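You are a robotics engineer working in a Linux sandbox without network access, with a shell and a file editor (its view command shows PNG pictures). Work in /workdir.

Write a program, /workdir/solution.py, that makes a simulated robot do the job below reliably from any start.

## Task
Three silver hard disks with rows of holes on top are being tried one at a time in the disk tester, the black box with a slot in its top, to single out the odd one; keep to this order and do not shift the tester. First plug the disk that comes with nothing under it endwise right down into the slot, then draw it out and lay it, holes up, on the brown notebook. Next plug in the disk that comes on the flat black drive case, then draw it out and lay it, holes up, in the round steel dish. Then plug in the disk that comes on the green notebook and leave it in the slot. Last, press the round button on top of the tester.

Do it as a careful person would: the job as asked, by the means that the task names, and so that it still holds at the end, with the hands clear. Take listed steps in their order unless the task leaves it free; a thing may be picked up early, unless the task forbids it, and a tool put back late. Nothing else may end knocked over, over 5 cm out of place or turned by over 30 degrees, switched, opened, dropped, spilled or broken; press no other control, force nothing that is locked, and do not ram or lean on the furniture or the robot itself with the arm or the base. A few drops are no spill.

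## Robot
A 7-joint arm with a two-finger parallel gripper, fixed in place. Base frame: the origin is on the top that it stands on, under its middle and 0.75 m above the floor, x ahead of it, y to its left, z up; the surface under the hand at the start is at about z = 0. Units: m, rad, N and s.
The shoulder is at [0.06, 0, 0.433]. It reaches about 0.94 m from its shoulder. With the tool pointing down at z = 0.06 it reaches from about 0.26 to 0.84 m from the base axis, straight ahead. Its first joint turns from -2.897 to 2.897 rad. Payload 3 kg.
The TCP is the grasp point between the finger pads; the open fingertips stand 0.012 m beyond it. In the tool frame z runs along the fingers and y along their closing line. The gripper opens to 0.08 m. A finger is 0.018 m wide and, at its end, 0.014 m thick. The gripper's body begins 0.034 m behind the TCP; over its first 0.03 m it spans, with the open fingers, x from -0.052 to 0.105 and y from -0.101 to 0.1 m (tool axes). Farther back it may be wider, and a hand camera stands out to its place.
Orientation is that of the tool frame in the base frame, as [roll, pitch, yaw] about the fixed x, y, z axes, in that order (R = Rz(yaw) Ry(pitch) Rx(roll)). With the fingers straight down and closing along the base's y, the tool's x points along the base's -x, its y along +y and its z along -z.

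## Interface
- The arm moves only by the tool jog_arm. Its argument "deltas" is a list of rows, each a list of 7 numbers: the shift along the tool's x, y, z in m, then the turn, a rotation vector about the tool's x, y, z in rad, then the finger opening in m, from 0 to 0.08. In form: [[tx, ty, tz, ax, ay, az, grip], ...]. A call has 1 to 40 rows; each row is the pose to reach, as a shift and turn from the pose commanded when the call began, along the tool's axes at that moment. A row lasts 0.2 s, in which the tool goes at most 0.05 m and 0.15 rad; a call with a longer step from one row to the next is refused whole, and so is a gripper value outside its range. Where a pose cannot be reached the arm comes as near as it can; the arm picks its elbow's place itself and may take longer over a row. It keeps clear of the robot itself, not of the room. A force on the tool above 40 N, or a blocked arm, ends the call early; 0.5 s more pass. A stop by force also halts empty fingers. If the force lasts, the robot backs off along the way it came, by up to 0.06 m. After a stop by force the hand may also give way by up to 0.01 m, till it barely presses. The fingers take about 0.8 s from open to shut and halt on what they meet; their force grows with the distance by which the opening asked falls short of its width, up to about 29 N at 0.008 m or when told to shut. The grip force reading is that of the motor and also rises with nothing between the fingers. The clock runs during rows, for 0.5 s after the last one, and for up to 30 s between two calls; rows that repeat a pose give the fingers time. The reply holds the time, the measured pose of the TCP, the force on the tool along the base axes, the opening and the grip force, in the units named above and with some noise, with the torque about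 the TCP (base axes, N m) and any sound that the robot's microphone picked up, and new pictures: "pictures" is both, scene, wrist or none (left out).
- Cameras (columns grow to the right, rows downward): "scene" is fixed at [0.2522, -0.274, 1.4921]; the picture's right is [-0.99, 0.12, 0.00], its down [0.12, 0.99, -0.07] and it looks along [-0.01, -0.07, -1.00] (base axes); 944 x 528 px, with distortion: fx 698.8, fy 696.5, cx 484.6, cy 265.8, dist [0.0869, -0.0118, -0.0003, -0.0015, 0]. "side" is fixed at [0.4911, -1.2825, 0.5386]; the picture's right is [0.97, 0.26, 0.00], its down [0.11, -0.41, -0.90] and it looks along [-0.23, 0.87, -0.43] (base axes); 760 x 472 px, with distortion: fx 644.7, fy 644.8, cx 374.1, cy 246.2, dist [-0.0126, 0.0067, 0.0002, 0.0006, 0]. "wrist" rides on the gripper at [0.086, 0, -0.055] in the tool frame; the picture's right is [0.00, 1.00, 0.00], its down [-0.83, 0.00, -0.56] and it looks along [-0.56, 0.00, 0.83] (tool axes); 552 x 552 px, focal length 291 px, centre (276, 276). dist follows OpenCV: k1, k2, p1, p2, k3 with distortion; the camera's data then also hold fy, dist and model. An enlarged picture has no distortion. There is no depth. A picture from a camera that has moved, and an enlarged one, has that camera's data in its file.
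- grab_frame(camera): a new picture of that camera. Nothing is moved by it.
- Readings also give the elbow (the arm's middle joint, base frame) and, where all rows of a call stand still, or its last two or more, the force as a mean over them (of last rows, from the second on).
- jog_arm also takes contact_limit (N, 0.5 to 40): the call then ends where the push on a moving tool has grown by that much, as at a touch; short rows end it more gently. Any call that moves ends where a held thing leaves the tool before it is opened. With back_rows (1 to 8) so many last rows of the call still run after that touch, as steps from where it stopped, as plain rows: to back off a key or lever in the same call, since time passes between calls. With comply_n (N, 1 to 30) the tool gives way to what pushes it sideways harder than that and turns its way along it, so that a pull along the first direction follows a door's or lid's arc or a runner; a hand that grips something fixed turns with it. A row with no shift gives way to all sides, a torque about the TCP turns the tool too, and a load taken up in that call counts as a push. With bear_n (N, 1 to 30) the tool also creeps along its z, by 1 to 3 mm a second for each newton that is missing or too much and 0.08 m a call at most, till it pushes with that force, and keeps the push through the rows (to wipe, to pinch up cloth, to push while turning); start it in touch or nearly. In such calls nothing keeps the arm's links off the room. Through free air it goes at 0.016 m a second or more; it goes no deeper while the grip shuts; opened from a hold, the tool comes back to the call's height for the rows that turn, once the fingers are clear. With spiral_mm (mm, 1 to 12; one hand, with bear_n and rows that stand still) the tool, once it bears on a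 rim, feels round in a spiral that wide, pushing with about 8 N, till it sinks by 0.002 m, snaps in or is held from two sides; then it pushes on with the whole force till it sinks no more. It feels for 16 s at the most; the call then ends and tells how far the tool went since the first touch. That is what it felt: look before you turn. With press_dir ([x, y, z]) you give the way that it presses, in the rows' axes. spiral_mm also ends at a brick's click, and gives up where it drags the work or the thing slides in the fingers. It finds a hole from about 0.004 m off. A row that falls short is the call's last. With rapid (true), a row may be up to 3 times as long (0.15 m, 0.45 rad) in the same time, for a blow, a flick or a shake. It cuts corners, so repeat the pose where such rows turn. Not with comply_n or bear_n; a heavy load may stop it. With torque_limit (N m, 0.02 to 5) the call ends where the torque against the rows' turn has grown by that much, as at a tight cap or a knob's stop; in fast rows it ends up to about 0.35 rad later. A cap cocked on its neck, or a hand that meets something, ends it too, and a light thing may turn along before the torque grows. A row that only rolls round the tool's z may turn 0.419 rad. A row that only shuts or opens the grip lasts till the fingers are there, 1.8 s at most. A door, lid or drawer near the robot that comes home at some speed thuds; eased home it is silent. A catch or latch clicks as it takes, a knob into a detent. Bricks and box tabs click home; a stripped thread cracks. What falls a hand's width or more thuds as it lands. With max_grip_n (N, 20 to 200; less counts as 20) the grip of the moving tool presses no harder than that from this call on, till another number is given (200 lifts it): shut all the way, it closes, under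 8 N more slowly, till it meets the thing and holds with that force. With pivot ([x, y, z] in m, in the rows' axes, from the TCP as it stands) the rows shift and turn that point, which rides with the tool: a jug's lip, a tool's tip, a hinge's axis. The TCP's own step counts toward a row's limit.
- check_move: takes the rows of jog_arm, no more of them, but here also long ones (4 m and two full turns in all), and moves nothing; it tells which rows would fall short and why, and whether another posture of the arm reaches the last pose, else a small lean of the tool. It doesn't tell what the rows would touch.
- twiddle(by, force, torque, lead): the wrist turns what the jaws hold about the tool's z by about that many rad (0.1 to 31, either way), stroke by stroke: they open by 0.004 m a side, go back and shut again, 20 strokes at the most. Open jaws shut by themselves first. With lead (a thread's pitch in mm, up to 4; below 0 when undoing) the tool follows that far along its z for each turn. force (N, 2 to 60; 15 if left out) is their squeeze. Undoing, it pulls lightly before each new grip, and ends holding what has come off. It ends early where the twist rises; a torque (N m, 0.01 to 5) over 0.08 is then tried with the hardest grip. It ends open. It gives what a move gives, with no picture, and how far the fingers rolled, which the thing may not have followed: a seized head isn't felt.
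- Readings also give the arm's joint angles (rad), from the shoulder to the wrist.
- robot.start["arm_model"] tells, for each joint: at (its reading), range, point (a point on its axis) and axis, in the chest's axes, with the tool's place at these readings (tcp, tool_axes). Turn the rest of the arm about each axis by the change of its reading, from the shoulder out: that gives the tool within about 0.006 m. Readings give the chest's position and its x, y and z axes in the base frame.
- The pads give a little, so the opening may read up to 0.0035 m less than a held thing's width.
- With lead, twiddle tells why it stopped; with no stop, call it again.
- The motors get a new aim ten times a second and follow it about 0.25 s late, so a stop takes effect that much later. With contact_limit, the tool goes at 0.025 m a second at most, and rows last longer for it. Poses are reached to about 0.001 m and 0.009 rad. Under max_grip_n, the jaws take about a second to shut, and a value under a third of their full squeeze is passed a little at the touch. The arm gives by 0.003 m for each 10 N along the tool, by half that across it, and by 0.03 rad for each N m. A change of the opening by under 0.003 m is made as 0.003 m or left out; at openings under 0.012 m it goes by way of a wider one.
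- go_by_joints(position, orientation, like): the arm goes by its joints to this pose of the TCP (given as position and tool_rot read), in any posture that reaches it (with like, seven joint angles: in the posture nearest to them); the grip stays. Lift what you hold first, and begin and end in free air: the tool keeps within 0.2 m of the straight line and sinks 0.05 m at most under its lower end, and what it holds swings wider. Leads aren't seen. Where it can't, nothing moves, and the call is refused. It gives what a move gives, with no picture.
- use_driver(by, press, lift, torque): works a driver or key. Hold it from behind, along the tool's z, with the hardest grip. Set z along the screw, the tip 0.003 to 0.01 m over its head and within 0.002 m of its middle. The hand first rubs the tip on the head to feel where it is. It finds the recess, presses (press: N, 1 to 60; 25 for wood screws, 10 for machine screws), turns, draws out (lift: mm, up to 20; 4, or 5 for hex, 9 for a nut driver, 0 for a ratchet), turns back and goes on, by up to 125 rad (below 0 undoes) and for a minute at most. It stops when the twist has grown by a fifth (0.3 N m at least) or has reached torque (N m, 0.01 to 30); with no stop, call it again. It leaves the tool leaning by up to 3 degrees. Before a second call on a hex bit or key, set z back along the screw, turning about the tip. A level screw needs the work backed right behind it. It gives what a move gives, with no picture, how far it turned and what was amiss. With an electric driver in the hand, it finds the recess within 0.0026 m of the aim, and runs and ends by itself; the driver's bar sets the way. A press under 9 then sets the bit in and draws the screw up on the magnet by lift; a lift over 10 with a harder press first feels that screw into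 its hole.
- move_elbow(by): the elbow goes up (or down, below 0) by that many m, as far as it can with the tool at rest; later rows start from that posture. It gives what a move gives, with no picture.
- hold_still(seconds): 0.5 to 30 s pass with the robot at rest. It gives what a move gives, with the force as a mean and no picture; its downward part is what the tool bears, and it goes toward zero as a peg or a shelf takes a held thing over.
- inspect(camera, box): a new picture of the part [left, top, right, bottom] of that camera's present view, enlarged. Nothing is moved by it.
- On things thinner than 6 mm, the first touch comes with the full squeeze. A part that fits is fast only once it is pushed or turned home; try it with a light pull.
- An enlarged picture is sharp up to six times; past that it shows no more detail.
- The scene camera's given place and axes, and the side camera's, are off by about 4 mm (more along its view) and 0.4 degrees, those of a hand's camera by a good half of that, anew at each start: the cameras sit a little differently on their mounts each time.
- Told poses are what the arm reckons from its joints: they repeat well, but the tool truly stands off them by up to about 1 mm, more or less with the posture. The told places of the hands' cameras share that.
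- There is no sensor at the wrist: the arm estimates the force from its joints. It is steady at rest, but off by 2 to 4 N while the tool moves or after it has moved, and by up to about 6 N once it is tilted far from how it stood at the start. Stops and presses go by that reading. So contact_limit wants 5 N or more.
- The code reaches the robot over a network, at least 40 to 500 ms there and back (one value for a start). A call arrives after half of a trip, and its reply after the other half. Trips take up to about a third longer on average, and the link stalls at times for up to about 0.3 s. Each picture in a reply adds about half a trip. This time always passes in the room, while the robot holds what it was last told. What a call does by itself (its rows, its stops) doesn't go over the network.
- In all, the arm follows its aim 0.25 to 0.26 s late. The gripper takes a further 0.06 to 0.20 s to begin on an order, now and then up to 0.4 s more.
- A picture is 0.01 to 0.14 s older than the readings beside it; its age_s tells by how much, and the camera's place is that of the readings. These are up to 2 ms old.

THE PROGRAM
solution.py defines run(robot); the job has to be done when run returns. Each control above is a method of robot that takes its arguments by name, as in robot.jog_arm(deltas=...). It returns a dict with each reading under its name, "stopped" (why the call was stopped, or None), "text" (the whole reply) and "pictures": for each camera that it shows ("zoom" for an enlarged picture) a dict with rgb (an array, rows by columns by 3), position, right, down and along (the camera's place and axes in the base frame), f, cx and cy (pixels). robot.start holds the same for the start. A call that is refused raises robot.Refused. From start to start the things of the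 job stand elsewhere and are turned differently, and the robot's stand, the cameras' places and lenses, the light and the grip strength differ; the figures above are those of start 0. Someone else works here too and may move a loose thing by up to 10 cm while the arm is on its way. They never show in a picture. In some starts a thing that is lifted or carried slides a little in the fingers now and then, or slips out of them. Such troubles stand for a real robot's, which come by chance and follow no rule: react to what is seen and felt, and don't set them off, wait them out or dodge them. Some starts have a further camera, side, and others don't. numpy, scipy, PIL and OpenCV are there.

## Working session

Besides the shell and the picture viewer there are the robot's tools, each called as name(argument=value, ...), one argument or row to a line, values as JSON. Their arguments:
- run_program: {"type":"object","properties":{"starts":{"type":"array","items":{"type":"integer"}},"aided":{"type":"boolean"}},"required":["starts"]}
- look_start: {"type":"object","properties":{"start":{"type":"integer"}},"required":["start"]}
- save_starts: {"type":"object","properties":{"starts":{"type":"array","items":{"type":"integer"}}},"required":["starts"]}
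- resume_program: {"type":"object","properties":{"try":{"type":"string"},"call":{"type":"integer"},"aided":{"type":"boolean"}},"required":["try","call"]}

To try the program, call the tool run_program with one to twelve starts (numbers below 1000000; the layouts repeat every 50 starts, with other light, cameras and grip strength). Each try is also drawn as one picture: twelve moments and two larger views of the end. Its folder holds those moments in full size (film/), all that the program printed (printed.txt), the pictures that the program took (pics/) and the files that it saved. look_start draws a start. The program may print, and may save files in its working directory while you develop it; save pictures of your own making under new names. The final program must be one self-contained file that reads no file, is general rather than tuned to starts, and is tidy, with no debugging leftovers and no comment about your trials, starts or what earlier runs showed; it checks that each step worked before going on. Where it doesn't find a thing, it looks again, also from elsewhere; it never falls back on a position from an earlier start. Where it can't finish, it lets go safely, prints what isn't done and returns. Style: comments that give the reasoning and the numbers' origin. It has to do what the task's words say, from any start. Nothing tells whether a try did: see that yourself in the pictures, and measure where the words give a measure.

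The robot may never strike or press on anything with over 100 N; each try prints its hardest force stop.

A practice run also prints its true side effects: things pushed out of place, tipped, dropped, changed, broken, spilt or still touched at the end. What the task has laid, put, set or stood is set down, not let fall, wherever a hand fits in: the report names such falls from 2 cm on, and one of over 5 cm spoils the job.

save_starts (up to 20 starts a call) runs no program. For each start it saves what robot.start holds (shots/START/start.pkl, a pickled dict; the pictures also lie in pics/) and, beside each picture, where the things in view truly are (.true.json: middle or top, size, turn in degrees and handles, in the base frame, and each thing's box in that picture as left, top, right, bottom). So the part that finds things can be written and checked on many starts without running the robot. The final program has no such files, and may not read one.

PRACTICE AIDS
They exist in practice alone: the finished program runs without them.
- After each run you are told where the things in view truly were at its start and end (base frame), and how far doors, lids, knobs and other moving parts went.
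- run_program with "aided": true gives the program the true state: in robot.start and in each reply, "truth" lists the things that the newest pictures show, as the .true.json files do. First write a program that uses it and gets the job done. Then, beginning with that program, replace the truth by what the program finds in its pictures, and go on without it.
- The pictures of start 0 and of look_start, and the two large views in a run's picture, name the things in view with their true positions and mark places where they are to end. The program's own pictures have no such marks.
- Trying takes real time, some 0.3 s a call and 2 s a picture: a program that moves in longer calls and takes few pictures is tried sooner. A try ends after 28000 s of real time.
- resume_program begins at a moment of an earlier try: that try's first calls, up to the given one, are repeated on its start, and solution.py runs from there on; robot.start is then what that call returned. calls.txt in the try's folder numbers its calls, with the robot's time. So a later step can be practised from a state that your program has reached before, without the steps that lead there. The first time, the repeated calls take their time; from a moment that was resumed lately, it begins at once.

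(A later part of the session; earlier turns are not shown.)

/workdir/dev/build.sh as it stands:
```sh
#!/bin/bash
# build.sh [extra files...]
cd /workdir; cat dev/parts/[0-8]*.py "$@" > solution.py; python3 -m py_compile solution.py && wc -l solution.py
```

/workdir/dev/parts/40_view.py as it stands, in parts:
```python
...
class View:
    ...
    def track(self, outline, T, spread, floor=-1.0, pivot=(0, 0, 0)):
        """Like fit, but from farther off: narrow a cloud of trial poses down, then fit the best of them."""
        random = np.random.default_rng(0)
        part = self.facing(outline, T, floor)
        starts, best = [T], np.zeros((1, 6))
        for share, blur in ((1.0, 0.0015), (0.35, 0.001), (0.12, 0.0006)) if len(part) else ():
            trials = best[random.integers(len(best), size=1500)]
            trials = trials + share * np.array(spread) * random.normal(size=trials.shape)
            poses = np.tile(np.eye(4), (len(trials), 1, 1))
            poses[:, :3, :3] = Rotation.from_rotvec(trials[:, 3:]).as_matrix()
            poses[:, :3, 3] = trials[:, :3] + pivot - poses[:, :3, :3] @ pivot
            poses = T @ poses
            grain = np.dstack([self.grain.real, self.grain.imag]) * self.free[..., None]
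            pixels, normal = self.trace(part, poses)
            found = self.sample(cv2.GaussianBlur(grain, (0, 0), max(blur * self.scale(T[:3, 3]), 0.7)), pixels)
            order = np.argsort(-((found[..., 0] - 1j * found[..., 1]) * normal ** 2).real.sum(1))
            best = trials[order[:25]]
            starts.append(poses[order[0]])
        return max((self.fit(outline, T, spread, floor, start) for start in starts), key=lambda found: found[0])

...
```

run_program(
  starts=[118,119],
  aided=true,
)

```text
start 118: the program ran to its end; ended at 443 s after 336 calls; force stops 0; side effects: none; picture: runs/053_start118/film.png
truly, at the start (base frame, m): spare disk middle [0.045, -0.3, 0.005], turned 0.0 degrees; disk tester bay top [0.53, -0.4, 0.02], turned -90.0 degrees; brown notebook middle [0.216, -0.244, 0.004], turned -108.0 degrees; spare disk middle [0.045, -0.45, 0.021], turned 0.0 degrees; steel parts dish middle [0.437, -0.597, 0.021], turned 39.0 degrees; spare disk middle [0.045, -0.62, 0.012], turned 0.0 degrees; test button middle [0.498, -0.435, 0.055], slid to -0.0 (shut 0.0, open 0.002); usb stick middle [0.62, -0.16, 0.328], turned -30.0 degrees; black power adapter middle [0.517, -0.2, 0.039], turned -90.0 degrees; speaker volume knob middle [0.534, -0.05, 0.222], turned to 0.0 degrees (shut 0.0, open 270.0); disk tester cord middle [0.551, -0.275, 0.031]; power strip middle [0.512, -0.2, 0.021], turned -90.0 degrees; paint brush middle [0.67, -0.3, 0.331], turned -4.0 degrees; small white plug middle [0.434, -0.131, 0.004], turned 64.0 degrees; disk tester middle [0.52, -0.4, 0.028], turned -90.0 degrees; power strip switch middle [0.604, -0.2, 0.045], turned to -12.0 degrees (shut -12.0, open 12.0)
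truly, at the end (base frame, m): spare disk middle [0.217, -0.245, 0.013], turned 162.0 degrees; disk tester bay top [0.53, -0.4, 0.02], turned -90.0 degrees; brown notebook middle [0.216, -0.245, 0.004], turned -108.0 degrees; spare disk middle [0.434, -0.597, 0.028], turned 0.0 degrees; steel parts dish middle [0.437, -0.597, 0.021], turned 39.0 degrees; spare disk middle [0.531, -0.401, 0.076], turned -177.0 degrees; test button middle [0.498, -0.435, 0.055], slid to -0.0 (shut 0.0, open 0.002); disk tester middle [0.52, -0.4, 0.028], turned -90.0 degrees; disk tester cord middle [0.551, -0.275, 0.031]; laptop battery middle [0.22, -0.55, 0.009], turned -85.0 degrees; black power adapter middle [0.517, -0.2, 0.039], turned -90.0 degrees; power strip middle [0.512, -0.2, 0.021], turned -90.0 degrees; brown notebook cover middle [0.216, -0.245, 0.008], turned to -0.0 degrees (shut 0.0, open 180.0); power strip switch middle [0.604, -0.2, 0.045], turned to -12.0 degrees (shut -12.0, open 12.0); small white plug middle [0.434, -0.131, 0.004], turned 64.0 degrees; black micro plug middle [0.504, -0.114, 0.004], turned 177.0 degrees
truly, parts that move: test button slides from 0 (shut) to 2 (open) mm: -0 at the start, -0 to 1.3 on the way, -0 at the end; speaker volume knob turns from 0 (shut) to 270 (open) degrees: 0 at the start, 0 to 0 on the way, 0 at the end; power strip switch turns from -12 (shut) to 12 (open) degrees: -12 at the start, -12 to -12 on the way, -12 at the end; brown notebook cover turns from 0 (shut) to 180 (open) degrees: -0 at the start, -0 to -0 on the way, -0 at the end; green notebook cover turns from 0 (shut) to 180 (open) degrees: -0 at the start, -0 to -0 on the way, -0 at the end
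The job is done.

start 119: the program ran to its end; ended at 756 s after 488 calls; force stops 0; side effects: none; picture: runs/053_start119/film.png
truly, at the start (base frame, m): spare disk middle [0.279, -0.216, 0.005], turned 45.0 degrees; disk tester bay top [0.693, 0.057, 0.02], turned -45.0 degrees; brown notebook middle [0.301, 0.011, 0.004], turned 116.0 degrees; spare disk middle [0.386, -0.322, 0.021], turned 45.0 degrees; steel parts dish middle [0.874, -0.107, 0.021], turned 12.0 degrees; spare disk middle [0.506, -0.442, 0.012], turned 45.0 degrees; test button middle [0.695, 0.009, 0.055], slid to -0.0 (shut 0.0, open 0.002); external drive middle [0.389, -0.318, 0.008], turned -45.0 degrees; green notebook cover middle [0.503, -0.46, 0.007], turned to -0.0 degrees (shut 0.0, open 180.0); green notebook middle [0.502, -0.459, 0.003], turned -45.0 degrees; laptop battery middle [0.58, -0.268, 0.009], turned -40.0 degrees
truly, at the end (base frame, m): spare disk middle [0.303, 0.012, 0.013], turned -154.0 degrees; disk tester bay top [0.693, 0.057, 0.02], turned -45.0 degrees; brown notebook middle [0.3, 0.011, 0.004], turned 116.0 degrees; spare disk middle [0.871, -0.107, 0.028], turned 0.0 degrees; steel parts dish middle [0.874, -0.107, 0.021], turned 12.0 degrees; spare disk middle [0.694, 0.057, 0.076], turned -132.0 degrees; test button middle [0.695, 0.01, 0.055], slid to -0.0 (shut 0.0, open 0.002); disk tester middle [0.686, 0.05, 0.028], turned -45.0 degrees; disk tester cord middle [0.619, 0.16, 0.031]; laptop battery middle [0.58, -0.268, 0.009], turned -40.0 degrees; black power adapter middle [0.542, 0.189, 0.039], turned -45.0 degrees; power strip middle [0.539, 0.185, 0.021], turned -45.0 degrees; power strip switch middle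 [0.603, 0.25, 0.045], turned to -12.0 degrees (shut -12.0, open 12.0); small white plug middle [0.435, 0.18, 0.004], turned 109.0 degrees; black micro plug middle [0.472, 0.241, 0.004], turned -137.0 degrees; sponge middle [0.82, 0.128, 0.339]
truly, parts that move: test button slides from 0 (shut) to 2 (open) mm: -0 at the start, -0 to 1.3 on the way, -0 at the end; green notebook cover turns from 0 (shut) to 180 (open) degrees: -0 at the start, -0 to -0 on the way, -0 at the end; brown notebook cover turns from 0 (shut) to 180 (open) degrees: -0 at the start, -0 to -0 on the way, -0 at the end; speaker volume knob turns from 0 (shut) to 270 (open) degrees: 0 at the start, 0 to 0 on the way, 0 at the end; power strip switch turns from -12 (shut) to 12 (open) degrees: -12 at the start, -12 to -12 on the way, -12 at the end; bottom left parts cabinet drawer slides from 0 (shut) to 125 (open) mm: 0 at the start, 0 to 0 on the way, 0 at the end; top blue drawer tower drawer slides from 0 (shut) to 304 (open) mm: 0 at the start, 0 to 0 on the way, 0 at the end
Trouble: the disk slipped out of the fingers.
Trouble: the disk slipped out of the fingers.
Trouble: the disk slipped out of the fingers.
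Trouble: the disk slipped out of the fingers.
Trouble: the disk slipped out of the fingers.
Trouble: the disk slipped out of the fingers.
The job is done.
```

```bash
cd /workdir; sed -i 's/a cloud of trial poses/a cloud of random poses/; s/\btrials\b/cloud/g' dev/parts/40_view.py; grep -n "cloud" dev/parts/40_view.py; dev/build.sh; cp solution.py /workdir/dev/final_v1.py
```

```text
124:        """Like fit, but from farther off: narrow a cloud of random poses down, then fit the best of them."""
129:            cloud = best[random.integers(len(best), size=1500)]
130:            cloud = cloud + share * np.array(spread) * random.normal(size=cloud.shape)
131:            poses = np.tile(np.eye(4), (len(cloud), 1, 1))
132:            poses[:, :3, :3] = Rotation.from_rotvec(cloud[:, 3:]).as_matrix()
133:            poses[:, :3, 3] = cloud[:, :3] + pivot - poses[:, :3, :3] @ pivot
139:            best = cloud[order[:25]]
1749 solution.py
```

run_program(
  starts=[30,31,32,33,34,35,36,37,38,39],
)

```text
start 30: the program ran to its end; ended at 918 s after 613 calls; force stops 0; side effects: none; picture: runs/054_start30/film.png
truly, at the start (base frame, m): spare disk middle [0.35, 0.045, 0.005], turned 90.0 degrees; disk tester bay top [0.45, 0.53, 0.02], turned 0.0 degrees; brown notebook middle [0.212, 0.137, 0.004], turned -68.0 degrees; spare disk middle [0.5, 0.045, 0.021], turned 90.0 degrees; steel parts dish middle [0.694, 0.46, 0.021], turned 9.0 degrees; spare disk middle [0.67, 0.045, 0.012], turned 90.0 degrees; test button middle [0.485, 0.498, 0.055], slid to -0.0 (shut 0.0, open 0.002); usb stick middle [0.21, 0.62, 0.328], turned 60.0 degrees; speaker volume knob middle [0.1, 0.534, 0.222], turned to 0.0 degrees (shut 0.0, open 270.0);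 paint brush middle [0.35, 0.67, 0.331], turned 86.0 degrees; black power adapter middle [0.25, 0.517, 0.039], turned 0.0 degrees; usb stick middle [0.25, 0.7, 0.328], turned 100.0 degrees; power strip middle [0.25, 0.512, 0.021], turned 0.0 degrees; disk tester cord middle [0.325, 0.551, 0.031]; small white plug middle [0.181, 0.434, 0.004], turned 154.0 degrees; pliers middle [0.118, 0.67, 0.331], turned 80.0 degrees
truly, at the end (base frame, m): spare disk middle [0.214, 0.138, 0.013], turned -158.0 degrees; disk tester bay top [0.45, 0.53, 0.02], turned 0.0 degrees; brown notebook middle [0.212, 0.137, 0.004], turned -68.0 degrees; spare disk middle [0.691, 0.461, 0.026], turned 0.0 degrees; steel parts dish middle [0.694, 0.46, 0.021], turned 9.0 degrees; spare disk middle [0.451, 0.531, 0.076], turned -87.0 degrees; test button middle [0.485, 0.498, 0.055], slid to -0.0 (shut 0.0, open 0.002); disk tester middle [0.45, 0.52, 0.028], turned 0.0 degrees; disk tester cord middle [0.325, 0.551, 0.031]; laptop battery middle [0.599, 0.22, 0.009], turned 5.0 degrees; black power adapter middle [0.25, 0.517, 0.039], turned 0.0 degrees; power strip middle [0.25, 0.512, 0.021], turned 0.0 degrees; power strip switch middle [0.25, 0.604, 0.045], turned to -12.0 degrees (shut -12.0, open 12.0); small white plug middle [0.181, 0.434, 0.004], turned 154.0 degrees; black micro plug middle [0.164, 0.504, 0.004], turned -92.0 degrees; sponge middle [0.49, 0.67, 0.339]
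truly, parts that move: test button slides from 0 (shut) to 2 (open) mm: -0 at the start, -0 to 1.3 on the way, -0 at the end; speaker volume knob turns from 0 (shut) to 270 (open) degrees: 0 at the start, 0 to 0 on the way, 0 at the end; brown notebook cover turns from 0 (shut) to 180 (open) degrees: -0 at the start, -0 to -0 on the way, -0 at the end; green notebook cover turns from 0 (shut) to 180 (open) degrees: -0 at the start, -0 to -0 on the way, -0 at the end; power strip switch turns from -12 (shut) to 12 (open) degrees: -12 at the start, -12 to -12 on the way, -12 at the end; top blue drawer tower drawer slides from 0 (shut) to 304 (open) mm: 0 at the start, 0 to 0 on the way, 0 at the end
Trouble: the disk slipped out of the fingers.
Trouble: the disk slipped out of the fingers.
Trouble: the disk slipped out of the fingers.
Trouble: the disk slipped out of the fingers.
Trouble: something is in the way of the fingers at the second disk.
The job is done.

start 31: the program ran to its end; ended at 466 s after 350 calls; force stops 0; side effects: none; picture: runs/054_start31/film.png
truly, at the start (base frame, m): spare disk middle [0.35, 0.045, 0.005], turned 90.0 degrees; disk tester bay top [0.45, 0.53, 0.02], turned 0.0 degrees; brown notebook middle [0.325, 0.205, 0.004], turned -62.0 degrees; spare disk middle [0.5, 0.045, 0.021], turned 90.0 degrees; steel parts dish middle [0.644, 0.557, 0.021], turned 160.0 degrees; spare disk middle [0.67, 0.045, 0.012], turned 90.0 degrees; test button middle [0.485, 0.498, 0.055], slid to -0.0 (shut 0.0, open 0.002); external drive middle [0.5, 0.05, 0.008], turned 0.0 degrees; brown notebook cover middle [0.325, 0.205, 0.008], turned to -0.0 degrees (shut 0.0, open 180.0); laptop battery middle [0.6,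 0.22, 0.009], turned 5.0 degrees; green notebook cover middle [0.68, 0.03, 0.007], turned to -0.0 degrees (shut 0.0, open 180.0); green notebook middle [0.68, 0.03, 0.003], turned 0.0 degrees
truly, at the end (base frame, m): spare disk middle [0.327, 0.206, 0.013], turned -152.0 degrees; disk tester bay top [0.45, 0.53, 0.02], turned 0.0 degrees; brown notebook middle [0.325, 0.205, 0.004], turned -62.0 degrees; spare disk middle [0.643, 0.554, 0.028], turned 61.0 degrees; steel parts dish middle [0.644, 0.557, 0.021], turned 161.0 degrees; spare disk middle [0.452, 0.531, 0.076], turned -87.0 degrees; test button middle [0.485, 0.498, 0.055], slid to -0.0 (shut 0.0, open 0.002); disk tester middle [0.45, 0.52, 0.028], turned 0.0 degrees; disk tester cord middle [0.325, 0.551, 0.031]; laptop battery middle [0.6, 0.22, 0.009], turned 5.0 degrees; black power adapter middle [0.25, 0.517, 0.039], turned 0.0 degrees; power strip middle [0.25, 0.512, 0.021], turned 0.0 degrees; brown notebook cover middle [0.326, 0.204, 0.008], turned to -0.0 degrees (shut 0.0, open 180.0); power strip switch middle [0.25, 0.604, 0.045], turned to -12.0 degrees (shut -12.0, open 12.0); small white plug middle [0.181, 0.434, 0.004], turned 154.0 degrees; black micro plug middle [0.164, 0.504, 0.004], turned -92.0 degrees
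truly, parts that move: test button slides from 0 (shut) to 2 (open) mm: -0 at the start, -0 to 1.3 on the way, -0 at the end; brown notebook cover turns from 0 (shut) to 180 (open) degrees: -0 at the start, -0 to -0 on the way, -0 at the end; green notebook cover turns from 0 (shut) to 180 (open) degrees: -0 at the start, -0 to -0 on the way, -0 at the end; speaker volume knob turns from 0 (shut) to 270 (open) degrees: 0 at the start, 0 to 0 on the way, 0 at the end; power strip switch turns from -12 (shut) to 12 (open) degrees: -12 at the start, -12 to -12 on the way, -12 at the end
The job is done.

start 32: the program ran to its end; ended at 596 s after 394 calls; force stops 0; side effects: none; picture: runs/054_start32/film.png
truly, at the start (base frame, m): spare disk middle [0.279, -0.216, 0.005], turned 45.0 degrees; disk tester bay top [0.693, 0.057, 0.02], turned -45.0 degrees; brown notebook middle [0.351, 0.04, 0.004], turned 60.0 degrees; spare disk middle [0.386, -0.322, 0.021], turned 45.0 degrees; steel parts dish middle [0.796, -0.192, 0.021], turned 126.0 degrees; spare disk middle [0.506, -0.442, 0.012], turned 45.0 degrees; test button middle [0.695, 0.009, 0.055], slid to -0.0 (shut 0.0, open 0.002); external drive middle [0.389, -0.318, 0.008], turned -45.0 degrees; green notebook cover middle [0.503, -0.46, 0.007], turned to -0.0 degrees (shut 0.0, open 180.0); green notebook middle [0.502, -0.459, 0.003], turned -45.0 degrees; laptop battery middle [0.58, -0.268, 0.009], turned -40.0 degrees; brown notebook cover middle [0.351, 0.04, 0.008], turned to -0.0 degrees (shut 0.0, open 180.0)
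truly, at the end (base frame, m): spare disk middle [0.352, 0.038, 0.013], turned 90.0 degrees; disk tester bay top [0.694, 0.057, 0.02], turned -45.0 degrees; brown notebook middle [0.351, 0.04, 0.004], turned 60.0 degrees; spare disk middle [0.794, -0.187, 0.026], turned -64.0 degrees; steel parts dish middle [0.795, -0.19, 0.021], turned 122.0 degrees; spare disk middle [0.695, 0.057, 0.076], turned -132.0 degrees; test button middle [0.696, 0.01, 0.055], slid to -0.0 (shut 0.0, open 0.002); disk tester middle [0.687, 0.05, 0.028], turned -45.0 degrees; disk tester cord middle [0.62, 0.16, 0.031]; laptop battery middle [0.58, -0.268, 0.009], turned -40.0 degrees; black power adapter middle [0.542, 0.189, 0.039], turned -45.0 degrees; power strip middle [0.539, 0.185, 0.021], turned -45.0 degrees; power strip switch middle [0.603, 0.25, 0.045], turned to -12.0 degrees (shut -12.0, open 12.0); brown notebook cover middle [0.351, 0.04, 0.008], turned to -0.0 degrees (shut 0.0, open 180.0); small white plug middle [0.435, 0.18, 0.004], turned 109.0 degrees; sponge middle [0.82, 0.128, 0.339]
truly, parts that move: test button slides from 0 (shut) to 2 (open) mm: -0 at the start, -0 to 1.3 on the way, -0 at the end; green notebook cover turns from 0 (shut) to 180 (open) degrees: -0 at the start, -0 to -0 on the way, -0 at the end; brown notebook cover turns from 0 (shut) to 180 (open) degrees: -0 at the start, -0 to -0 on the way, -0 at the end; speaker volume knob turns from 0 (shut) to 270 (open) degrees: 0 at the start, 0 to 0 on the way, 0 at the end; power strip switch turns from -12 (shut) to 12 (open) degrees: -12 at the start, -12 to -12 on the way, -12 at the end; top blue drawer tower drawer slides from 0 (shut) to 304 (open) mm: 0 at the start, 0 to 0 on the way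, 0 at the end
Trouble: the disk slipped out of the fingers.
Trouble: the disk slipped out of the fingers.
Trouble: the disk slipped out of the fingers.
Trouble: the disk slipped out of the fingers.
The job is done.

start 33: the program ran to its end; ended at 466 s after 336 calls; force stops 0; side effects: none; picture: runs/054_start33/film.png
truly, at the start (base frame, m): spare disk middle [0.35, 0.045, 0.005], turned 90.0 degrees; disk tester bay top [0.45, 0.53, 0.02], turned 0.0 degrees; brown notebook middle [0.223, 0.166, 0.004], turned -163.0 degrees; spare disk middle [0.5, 0.045, 0.021], turned 90.0 degrees; steel parts dish middle [0.633, 0.37, 0.021], turned -21.0 degrees; spare disk middle [0.67, 0.045, 0.012], turned 90.0 degrees; test button middle [0.485, 0.498, 0.055], slid to -0.0 (shut 0.0, open 0.002); external drive middle [0.5, 0.05, 0.008], turned 0.0 degrees; green notebook cover middle [0.68, 0.03, 0.007], turned to -0.0 degrees (shut 0.0, open 180.0); laptop battery middle [0.6, 0.22, 0.009], turned 5.0 degrees; green notebook middle [0.68, 0.03, 0.003], turned 0.0 degrees; brown notebook cover middle [0.223, 0.166, 0.008], turned to -0.0 degrees (shut 0.0, open 180.0)
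truly, at the end (base frame, m): spare disk middle [0.225, 0.168, 0.013], turned -133.0 degrees; disk tester bay top [0.45, 0.531, 0.02], turned 0.0 degrees; brown notebook middle [0.223, 0.166, 0.004], turned -163.0 degrees; spare disk middle [0.63, 0.371, 0.026], turned -1.0 degrees; steel parts dish middle [0.632, 0.37, 0.021], turned -22.0 degrees; spare disk middle [0.452, 0.532, 0.076], turned -87.0 degrees; test button middle [0.485, 0.498, 0.055], slid to -0.0 (shut 0.0, open 0.002); disk tester middle [0.45, 0.52, 0.028], turned 0.0 degrees; disk tester cord middle [0.325, 0.551, 0.031]; laptop battery middle [0.6, 0.22, 0.009], turned 5.0 degrees; black power adapter middle [0.25, 0.517, 0.039], turned 0.0 degrees; power strip middle [0.25, 0.512, 0.021], turned 0.0 degrees; power strip switch middle [0.25, 0.604, 0.045], turned to -12.0 degrees (shut -12.0, open 12.0); small white plug middle [0.181, 0.434, 0.004], turned 154.0 degrees; black micro plug middle [0.164, 0.504, 0.004], turned -92.0 degrees; sponge middle [0.49, 0.67, 0.339]
truly, parts that move: test button slides from 0 (shut) to 2 (open) mm: -0 at the start, -0 to 1.3 on the way, -0 at the end; green notebook cover turns from 0 (shut) to 180 (open) degrees: -0 at the start, -0 to -0 on the way, -0 at the end; brown notebook cover turns from 0 (shut) to 180 (open) degrees: -0 at the start, -0 to -0 on the way, -0 at the end; speaker volume knob turns from 0 (shut) to 270 (open) degrees: 0 at the start, 0 to 0 on the way, 0 at the end; power strip switch turns from -12 (shut) to 12 (open) degrees: -12 at the start, -12 to -12 on the way, -12 at the end
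The job is done.

start 34: the program ran to its end; ended at 624 s after 401 calls; force stops 0; side effects: none; picture: runs/054_start34/film.png
truly, at the start (base frame, m): spare disk middle [0.279, -0.216, 0.005], turned 45.0 degrees; disk tester bay top [0.693, 0.057, 0.02], turned -45.0 degrees; brown notebook middle [0.349, -0.047, 0.004], turned 138.0 degrees; spare disk middle [0.386, -0.322, 0.021], turned 45.0 degrees; steel parts dish middle [0.862, -0.05, 0.021], turned -60.0 degrees; spare disk middle [0.506, -0.442, 0.012], turned 45.0 degrees; test button middle [0.695, 0.009, 0.055], slid to -0.0 (shut 0.0, open 0.002); laptop battery middle [0.58, -0.268, 0.009], turned -40.0 degrees; external drive middle [0.389, -0.318, 0.008], turned -45.0 degrees; green notebook cover middle [0.503, -0.46, 0.007], turned to -0.0 degrees (shut 0.0, open 180.0); green notebook middle [0.502, -0.459, 0.003], turned -45.0 degrees; brown notebook cover middle [0.348, -0.047, 0.008], turned to -0.0 degrees (shut 0.0, open 180.0); disk tester middle [0.686, 0.05, 0.028], turned -45.0 degrees
truly, at the end (base frame, m): spare disk middle [0.35, -0.046, 0.013], turned -132.0 degrees; disk tester bay top [0.693, 0.057, 0.02], turned -45.0 degrees; brown notebook middle [0.348, -0.047, 0.004], turned 138.0 degrees; spare disk middle [0.86, -0.05, 0.028], turned -1.0 degrees; steel parts dish middle [0.862, -0.049, 0.021], turned -61.0 degrees; spare disk middle [0.693, 0.057, 0.076], turned -132.0 degrees; test button middle [0.695, 0.01, 0.055], slid to -0.0 (shut 0.0, open 0.002); disk tester middle [0.686, 0.05, 0.028], turned -45.0 degrees; disk tester cord middle [0.619, 0.16, 0.031]; laptop battery middle [0.58, -0.268, 0.009], turned -40.0 degrees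; black power adapter middle [0.542, 0.189, 0.039], turned -45.0 degrees; power strip middle [0.539, 0.185, 0.021], turned -45.0 degrees; power strip switch middle [0.603, 0.25, 0.045], turned to -12.0 degrees (shut -12.0, open 12.0); brown notebook cover middle [0.348, -0.046, 0.008], turned to -0.0 degrees (shut 0.0, open 180.0); small white plug middle [0.435, 0.18, 0.004], turned 109.0 degrees; sponge middle [0.82, 0.128, 0.339]
truly, parts that move: test button slides from 0 (shut) to 2 (open) mm: -0 at the start, -0 to 1.3 on the way, -0 at the end; green notebook cover turns from 0 (shut) to 180 (open) degrees: -0 at the start, -0 to -0 on the way, -0 at the end; brown notebook cover turns from 0 (shut) to 180 (open) degrees: -0 at the start, -0 to -0 on the way, -0 at the end; speaker volume knob turns from 0 (shut) to 270 (open) degrees: 0 at the start, 0 to 0 on the way, 0 at the end; power strip switch turns from -12 (shut) to 12 (open) degrees: -12 at the start, -12 to -12 on the way, -12 at the end
Trouble: the disk slipped out of the fingers.
Trouble: the disk slipped out of the fingers.
Trouble: the disk slipped out of the fingers.
Trouble: the disk slipped out of the fingers.
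The job is done.

start 35: the program ran to its end; ended at 585 s after 360 calls; force stops 0; side effects: none; picture: runs/054_start35/film.png
truly, at the start (base frame, m): spare disk middle [0.244, -0.18, 0.005], turned 45.0 degrees; disk tester bay top [0.658, 0.092, 0.02], turned -45.0 degrees; brown notebook middle [0.276, 0.029, 0.004], turned 30.0 degrees; spare disk middle [0.35, -0.286, 0.021], turned 45.0 degrees; steel parts dish middle [0.732, -0.197, 0.021], turned -54.0 degrees; spare disk middle [0.47, -0.406, 0.012], turned 45.0 degrees; test button middle [0.66, 0.045, 0.055], slid to -0.0 (shut 0.0, open 0.002); usb stick middle [0.551, 0.325, 0.328], turned 15.0 degrees; speaker volume knob middle [0.412, 0.342, 0.222], turned to 0.0 degrees (shut 0.0, open 270.0); paint brush middle [0.686, 0.262, 0.331], turned 41.0 degrees; black power adapter middle [0.507, 0.224, 0.039], turned -45.0 degrees; usb stick middle [0.636, 0.354, 0.328], turned 55.0 degrees; pliers middle [0.521, 0.426, 0.331], turned 35.0 degrees; power strip middle [0.503, 0.221, 0.021], turned -45.0 degrees; disk tester cord middle [0.584, 0.196, 0.031]; small white plug middle [0.399, 0.215, 0.004], turned 109.0 degrees
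truly, at the end (base frame, m): spare disk middle [0.279, 0.029, 0.013], turned 180.0 degrees; disk tester bay top [0.658, 0.092, 0.02], turned -45.0 degrees; brown notebook middle [0.276, 0.029, 0.004], turned 30.0 degrees; spare disk middle [0.73, -0.193, 0.026], turned -63.0 degrees; steel parts dish middle [0.731, -0.195, 0.021], turned -57.0 degrees; spare disk middle [0.659, 0.092, 0.076], turned -132.0 degrees; test button middle [0.66, 0.045, 0.055], slid to -0.0 (shut 0.0, open 0.002); disk tester middle [0.651, 0.085, 0.028], turned -45.0 degrees; disk tester cord middle [0.584, 0.196, 0.031]; laptop battery middle [0.545, -0.232, 0.009], turned -40.0 degrees; black power adapter middle [0.507, 0.224, 0.039], turned -45.0 degrees; power strip middle [0.503, 0.221, 0.021], turned -45.0 degrees; power strip switch middle [0.568, 0.286, 0.045], turned to -12.0 degrees (shut -12.0, open 12.0); small white plug middle [0.399, 0.215, 0.004], turned 109.0 degrees; brown notebook cover middle [0.277, 0.029, 0.008], turned to -0.0 degrees (shut 0.0, open 180.0); sponge middle [0.785, 0.163, 0.339]
truly, parts that move: test button slides from 0 (shut) to 2 (open) mm: -0 at the start, -0 to 1.3 on the way, -0 at the end; speaker volume knob turns from 0 (shut) to 270 (open) degrees: 0 at the start, 0 to 0 on the way, 0 at the end; brown notebook cover turns from 0 (shut) to 180 (open) degrees: -0 at the start, -0 to -0 on the way, -0 at the end; green notebook cover turns from 0 (shut) to 180 (open) degrees: -0 at the start, -0 to -0 on the way, -0 at the end; power strip switch turns from -12 (shut) to 12 (open) degrees: -12 at the start, -12 to -12 on the way, -12 at the end; top blue drawer tower drawer slides from 0 (shut) to 304 (open) mm: 0 at the start, 0 to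 0 on the way, 0 at the end
The job is done.

start 36: the program ran to its end; ended at 483 s after 369 calls; force stops 0; side effects: none; picture: runs/054_start36/film.png
truly, at the start (base frame, m): spare disk middle [0.244, -0.18, 0.005], turned 45.0 degrees; disk tester bay top [0.658, 0.092, 0.02], turned -45.0 degrees; brown notebook middle [0.325, -0.025, 0.004], turned -52.0 degrees; spare disk middle [0.35, -0.286, 0.021], turned 45.0 degrees; steel parts dish middle [0.665, -0.16, 0.021], turned -56.0 degrees; spare disk middle [0.47, -0.406, 0.012], turned 45.0 degrees; test button middle [0.66, 0.045, 0.055], slid to -0.0 (shut 0.0, open 0.002); external drive middle [0.354, -0.283, 0.008], turned -45.0 degrees; laptop battery middle [0.545, -0.232, 0.009], turned -40.0 degrees; green notebook cover middle [0.467, -0.424, 0.007], turned to -0.0 degrees (shut 0.0, open 180.0); green notebook middle [0.467, -0.424, 0.003], turned -45.0 degrees; brown notebook cover middle [0.325, -0.025, 0.008], turned to -0.0 degrees (shut 0.0, open 180.0)
truly, at the end (base frame, m): spare disk middle [0.327, -0.023, 0.013], turned -142.0 degrees; disk tester bay top [0.658, 0.093, 0.02], turned -45.0 degrees; brown notebook middle [0.325, -0.025, 0.004], turned -52.0 degrees; spare disk middle [0.664, -0.157, 0.026], turned -60.0 degrees; steel parts dish middle [0.665, -0.16, 0.021], turned -56.0 degrees; spare disk middle [0.659, 0.092, 0.076], turned -132.0 degrees; test button middle [0.66, 0.045, 0.055], slid to -0.0 (shut 0.0, open 0.002); disk tester middle [0.651, 0.085, 0.028], turned -45.0 degrees; disk tester cord middle [0.584, 0.196, 0.031]; laptop battery middle [0.545, -0.232, 0.009], turned -40.0 degrees; black power adapter middle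 [0.507, 0.224, 0.039], turned -45.0 degrees; power strip middle [0.503, 0.221, 0.021], turned -45.0 degrees; brown notebook cover middle [0.325, -0.025, 0.008], turned to -0.0 degrees (shut 0.0, open 180.0); power strip switch middle [0.568, 0.286, 0.045], turned to -12.0 degrees (shut -12.0, open 12.0); small white plug middle [0.399, 0.215, 0.004], turned 109.0 degrees; sponge middle [0.785, 0.163, 0.339]
truly, parts that move: test button slides from 0 (shut) to 2 (open) mm: -0 at the start, -0 to 1.3 on the way, -0 at the end; green notebook cover turns from 0 (shut) to 180 (open) degrees: -0 at the start, -0 to -0 on the way, -0 at the end; brown notebook cover turns from 0 (shut) to 180 (open) degrees: -0 at the start, -0 to -0 on the way, -0 at the end; speaker volume knob turns from 0 (shut) to 270 (open) degrees: 0 at the start, 0 to 0 on the way, 0 at the end; power strip switch turns from -12 (shut) to 12 (open) degrees: -12 at the start, -12 to -12 on the way, -12 at the end
The job is done.

start 37: the program ran to its end; ended at 554 s after 404 calls; force stops 0; side effects: none; picture: runs/054_start37/film.png
truly, at the start (base frame, m): spare disk middle [0.244, -0.18, 0.005], turned 45.0 degrees; disk tester bay top [0.658, 0.092, 0.02], turned -45.0 degrees; brown notebook middle [0.323, -0.035, 0.004], turned -2.0 degrees; spare disk middle [0.35, -0.286, 0.021], turned 45.0 degrees; steel parts dish middle [0.722, -0.23, 0.021], turned 131.0 degrees; spare disk middle [0.47, -0.406, 0.012], turned 45.0 degrees; test button middle [0.66, 0.045, 0.055], slid to -0.0 (shut 0.0, open 0.002); external drive middle [0.354, -0.283, 0.008], turned -45.0 degrees; brown notebook cover middle [0.324, -0.035, 0.008], turned to -0.0 degrees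 (shut 0.0, open 180.0); laptop battery middle [0.545, -0.232, 0.009], turned -40.0 degrees; green notebook cover middle [0.467, -0.424, 0.007], turned to -0.0 degrees (shut 0.0, open 180.0); green notebook middle [0.467, -0.424, 0.003], turned -45.0 degrees
truly, at the end (base frame, m): spare disk middle [0.324, -0.037, 0.013], turned 88.0 degrees; disk tester bay top [0.658, 0.092, 0.02], turned -45.0 degrees; brown notebook middle [0.323, -0.035, 0.004], turned -2.0 degrees; spare disk middle [0.721, -0.226, 0.027], turned -61.0 degrees; steel parts dish middle [0.721, -0.229, 0.021], turned 129.0 degrees; spare disk middle [0.658, 0.092, 0.076], turned -131.0 degrees; test button middle [0.66, 0.045, 0.055], slid to -0.0 (shut 0.0, open 0.002); disk tester middle [0.651, 0.085, 0.028], turned -45.0 degrees; disk tester cord middle [0.584, 0.196, 0.031]; laptop battery middle [0.545, -0.232, 0.009], turned -40.0 degrees; black power adapter middle [0.507, 0.224, 0.039], turned -45.0 degrees; power strip middle [0.503, 0.221, 0.021], turned -45.0 degrees; brown notebook cover middle [0.324, -0.035, 0.008], turned to -0.0 degrees (shut 0.0, open 180.0); power strip switch middle [0.568, 0.286, 0.045], turned to -12.0 degrees (shut -12.0, open 12.0); small white plug middle [0.399, 0.215, 0.004], turned 109.0 degrees; sponge middle [0.785, 0.163, 0.339]
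truly, parts that move: test button slides from 0 (shut) to 2 (open) mm: -0 at the start, -0 to 1.3 on the way, -0 at the end; brown notebook cover turns from 0 (shut) to 180 (open) degrees: -0 at the start, -0 to -0 on the way, -0 at the end; green notebook cover turns from 0 (shut) to 180 (open) degrees: -0 at the start, -0 to -0 on the way, -0 at the end; speaker volume knob turns from 0 (shut) to 270 (open) degrees: 0 at the start, 0 to 0 on the way, 0 at the end; power strip switch turns from -12 (shut) to 12 (open) degrees: -12 at the start, -12 to -12 on the way, -12 at the end; top blue drawer tower drawer slides from 0 (shut) to 304 (open) mm: 0 at the start, 0 to 0 on the way, 0 at the end
Trouble: the disk slipped out of the fingers.
Trouble: the disk slipped out of the fingers.
The job is done.

start 38: the program ran to its end; ended at 429 s after 336 calls; force stops 0; side effects: none; picture: runs/054_start38/film.png
truly, at the start (base frame, m): spare disk middle [0.35, 0.045, 0.005], turned 90.0 degrees; disk tester bay top [0.45, 0.53, 0.02], turned 0.0 degrees; brown notebook middle [0.276, 0.277, 0.004], turned 170.0 degrees; spare disk middle [0.5, 0.045, 0.021], turned 90.0 degrees; steel parts dish middle [0.689, 0.521, 0.021], turned -158.0 degrees; spare disk middle [0.67, 0.045, 0.012], turned 90.0 degrees; test button middle [0.485, 0.498, 0.055], slid to -0.0 (shut 0.0, open 0.002); speaker volume knob middle [0.1, 0.534, 0.222], turned to 0.0 degrees (shut 0.0, open 270.0); usb stick middle [0.21, 0.62, 0.328], turned 60.0 degrees; black power adapter middle [0.25, 0.517, 0.039], turned 0.0 degrees; pliers middle [0.118, 0.67, 0.331], turned 80.0 degrees; power strip middle [0.25, 0.512, 0.021], turned 0.0 degrees; small white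 plug middle [0.181, 0.434, 0.004], turned 154.0 degrees; usb stick middle [0.25, 0.7, 0.328], turned 100.0 degrees; black usb plug middle [0.138, 0.411, 0.004], turned -92.0 degrees; black micro plug middle [0.164, 0.504, 0.004], turned -92.0 degrees
truly, at the end (base frame, m): spare disk middle [0.278, 0.276, 0.013], turned 141.0 degrees; disk tester bay top [0.45, 0.53, 0.02], turned 0.0 degrees; brown notebook middle [0.276, 0.277, 0.004], turned 171.0 degrees; spare disk middle [0.688, 0.519, 0.028], turned 60.0 degrees; steel parts dish middle [0.689, 0.521, 0.021], turned -158.0 degrees; spare disk middle [0.451, 0.532, 0.076], turned -87.0 degrees; test button middle [0.485, 0.498, 0.055], slid to -0.0 (shut 0.0, open 0.002); disk tester middle [0.45, 0.52, 0.028], turned 0.0 degrees; disk tester cord middle [0.325, 0.551, 0.031]; laptop battery middle [0.6, 0.22, 0.009], turned 5.0 degrees; black power adapter middle [0.25, 0.517, 0.039], turned 0.0 degrees; power strip middle [0.25, 0.512, 0.021], turned 0.0 degrees; brown notebook cover middle [0.276, 0.277, 0.008], turned to -0.0 degrees (shut 0.0, open 180.0); power strip switch middle [0.25, 0.604, 0.045], turned to -12.0 degrees (shut -12.0, open 12.0); small white plug middle [0.181, 0.434, 0.004], turned 154.0 degrees; sponge middle [0.49, 0.67, 0.339]
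truly, parts that move: test button slides from 0 (shut) to 2 (open) mm: -0 at the start, -0 to 1.3 on the way, -0 at the end; speaker volume knob turns from 0 (shut) to 270 (open) degrees: 0 at the start, 0 to 0 on the way, 0 at the end; brown notebook cover turns from 0 (shut) to 180 (open) degrees: -0 at the start, -0 to -0 on the way, -0 at the end; green notebook cover turns from 0 (shut) to 180 (open) degrees: -0 at the start, -0 to -0 on the way, -0 at the end; power strip switch turns from -12 (shut) to 12 (open) degrees: -12 at the start, -12 to -12 on the way, -12 at the end; top blue drawer tower drawer slides from 0 (shut) to 304 (open) mm: 0 at the start, 0 to 0 on the way, 0 at the end
The job is done.

start 39: the program ran to its end; ended at 501 s after 377 calls; force stops 0; side effects: none; picture: runs/054_start39/film.png
truly, at the start (base frame, m): spare disk middle [0.209, -0.216, 0.005], turned 45.0 degrees; disk tester bay top [0.622, 0.057, 0.02], turned -45.0 degrees; brown notebook middle [0.288, -0.056, 0.004], turned -152.0 degrees; spare disk middle [0.315, -0.322, 0.021], turned 45.0 degrees; steel parts dish middle [0.792, -0.037, 0.021], turned -132.0 degrees; spare disk middle [0.435, -0.442, 0.012], turned 45.0 degrees; test button middle [0.624, 0.009, 0.055], slid to -0.0 (shut 0.0, open 0.002); laptop battery middle [0.509, -0.268, 0.009], turned -40.0 degrees; brown notebook cover middle [0.287, -0.056, 0.008], turned to -0.0 degrees (shut 0.0, open 180.0); disk tester middle [0.615, 0.05, 0.028], turned -45.0 degrees; external drive middle [0.318, -0.318, 0.008], turned -45.0 degrees; disk tester cord middle [0.549, 0.16, 0.031]; black power adapter middle [0.472, 0.189, 0.039], turned -45.0 degrees; sponge middle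 [0.75, 0.127, 0.339]; power strip middle [0.468, 0.185, 0.021], turned -45.0 degrees; paint brush middle [0.651, 0.226, 0.331], turned 41.0 degrees
truly, at the end (base frame, m): spare disk middle [0.29, -0.057, 0.013], turned 118.0 degrees; disk tester bay top [0.622, 0.057, 0.02], turned -45.0 degrees; brown notebook middle [0.288, -0.056, 0.004], turned -152.0 degrees; spare disk middle [0.789, -0.037, 0.028], turned 0.0 degrees; steel parts dish middle [0.792, -0.037, 0.021], turned -131.0 degrees; spare disk middle [0.623, 0.056, 0.076], turned -132.0 degrees; test button middle [0.624, 0.009, 0.055], slid to -0.0 (shut 0.0, open 0.002); disk tester middle [0.615, 0.049, 0.028], turned -45.0 degrees; disk tester cord middle [0.549, 0.16, 0.031]; laptop battery middle [0.509, -0.268, 0.009], turned -40.0 degrees; black power adapter middle [0.472, 0.189, 0.039], turned -45.0 degrees; power strip middle [0.468, 0.185, 0.021], turned -45.0 degrees; brown notebook cover middle [0.287, -0.056, 0.008], turned to -0.0 degrees (shut 0.0, open 180.0); power strip switch middle [0.533, 0.25, 0.045], turned to -12.0 degrees (shut -12.0, open 12.0); small white plug middle [0.364, 0.18, 0.004], turned 109.0 degrees; sponge middle [0.75, 0.127, 0.339]
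truly, parts that move: test button slides from 0 (shut) to 2 (open) mm: -0 at the start, -0 to 1.3 on the way, -0 at the end; brown notebook cover turns from 0 (shut) to 180 (open) degrees: -0 at the start, -0 to -0 on the way, -0 at the end; speaker volume knob turns from 0 (shut) to 270 (open) degrees: 0 at the start, 0 to 0 on the way, 0 at the end; power strip switch turns from -12 (shut) to 12 (open) degrees: -12 at the start, -12 to -12 on the way, -12 at the end; green notebook cover turns from 0 (shut) to 180 (open) degrees: -0 at the start, -0 to -0 on the way, -0 at the end; bottom left parts cabinet drawer slides from 0 (shut) to 125 (open) mm: 0 at the start, 0 to 0 on the way, 0 at the end; top blue drawer tower drawer slides from 0 (shut) to 304 (open) mm: 0 at the start, 0 to 0 on the way, 0 at the end
Trouble: the disk slipped out of the fingers.
The job is done.
```

```bash
cd /workdir; cat > dev/ends.py <<'EOF'
import sys, glob
from PIL import Image, ImageDraw
runs = sorted(glob.glob(f'/workdir/runs/{sys.argv[1]}_start*')); S = 190
sheet = Image.new('RGB', (S * 6, S * ((len(runs) + 1) // 2)))
for k, r in enumerate(runs):
    for j, p in enumerate(sorted(glob.glob(r + '/pics/*wrist.png'))[-3:]):
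        im = Image.open(p).convert('RGB').crop((96, 96, 456, 456)).resize((S, S), Image.LANCZOS)
        ImageDraw.Draw(im).text((3, 3), r.split('start')[1], fill='yellow')
        sheet.paste(im, (S * (3 * (k % 2) + j), S * (k // 2)))
sheet.save('/tmp/ends.png')
EOF
python3 dev/ends.py 054
```

```text
(no output)
```

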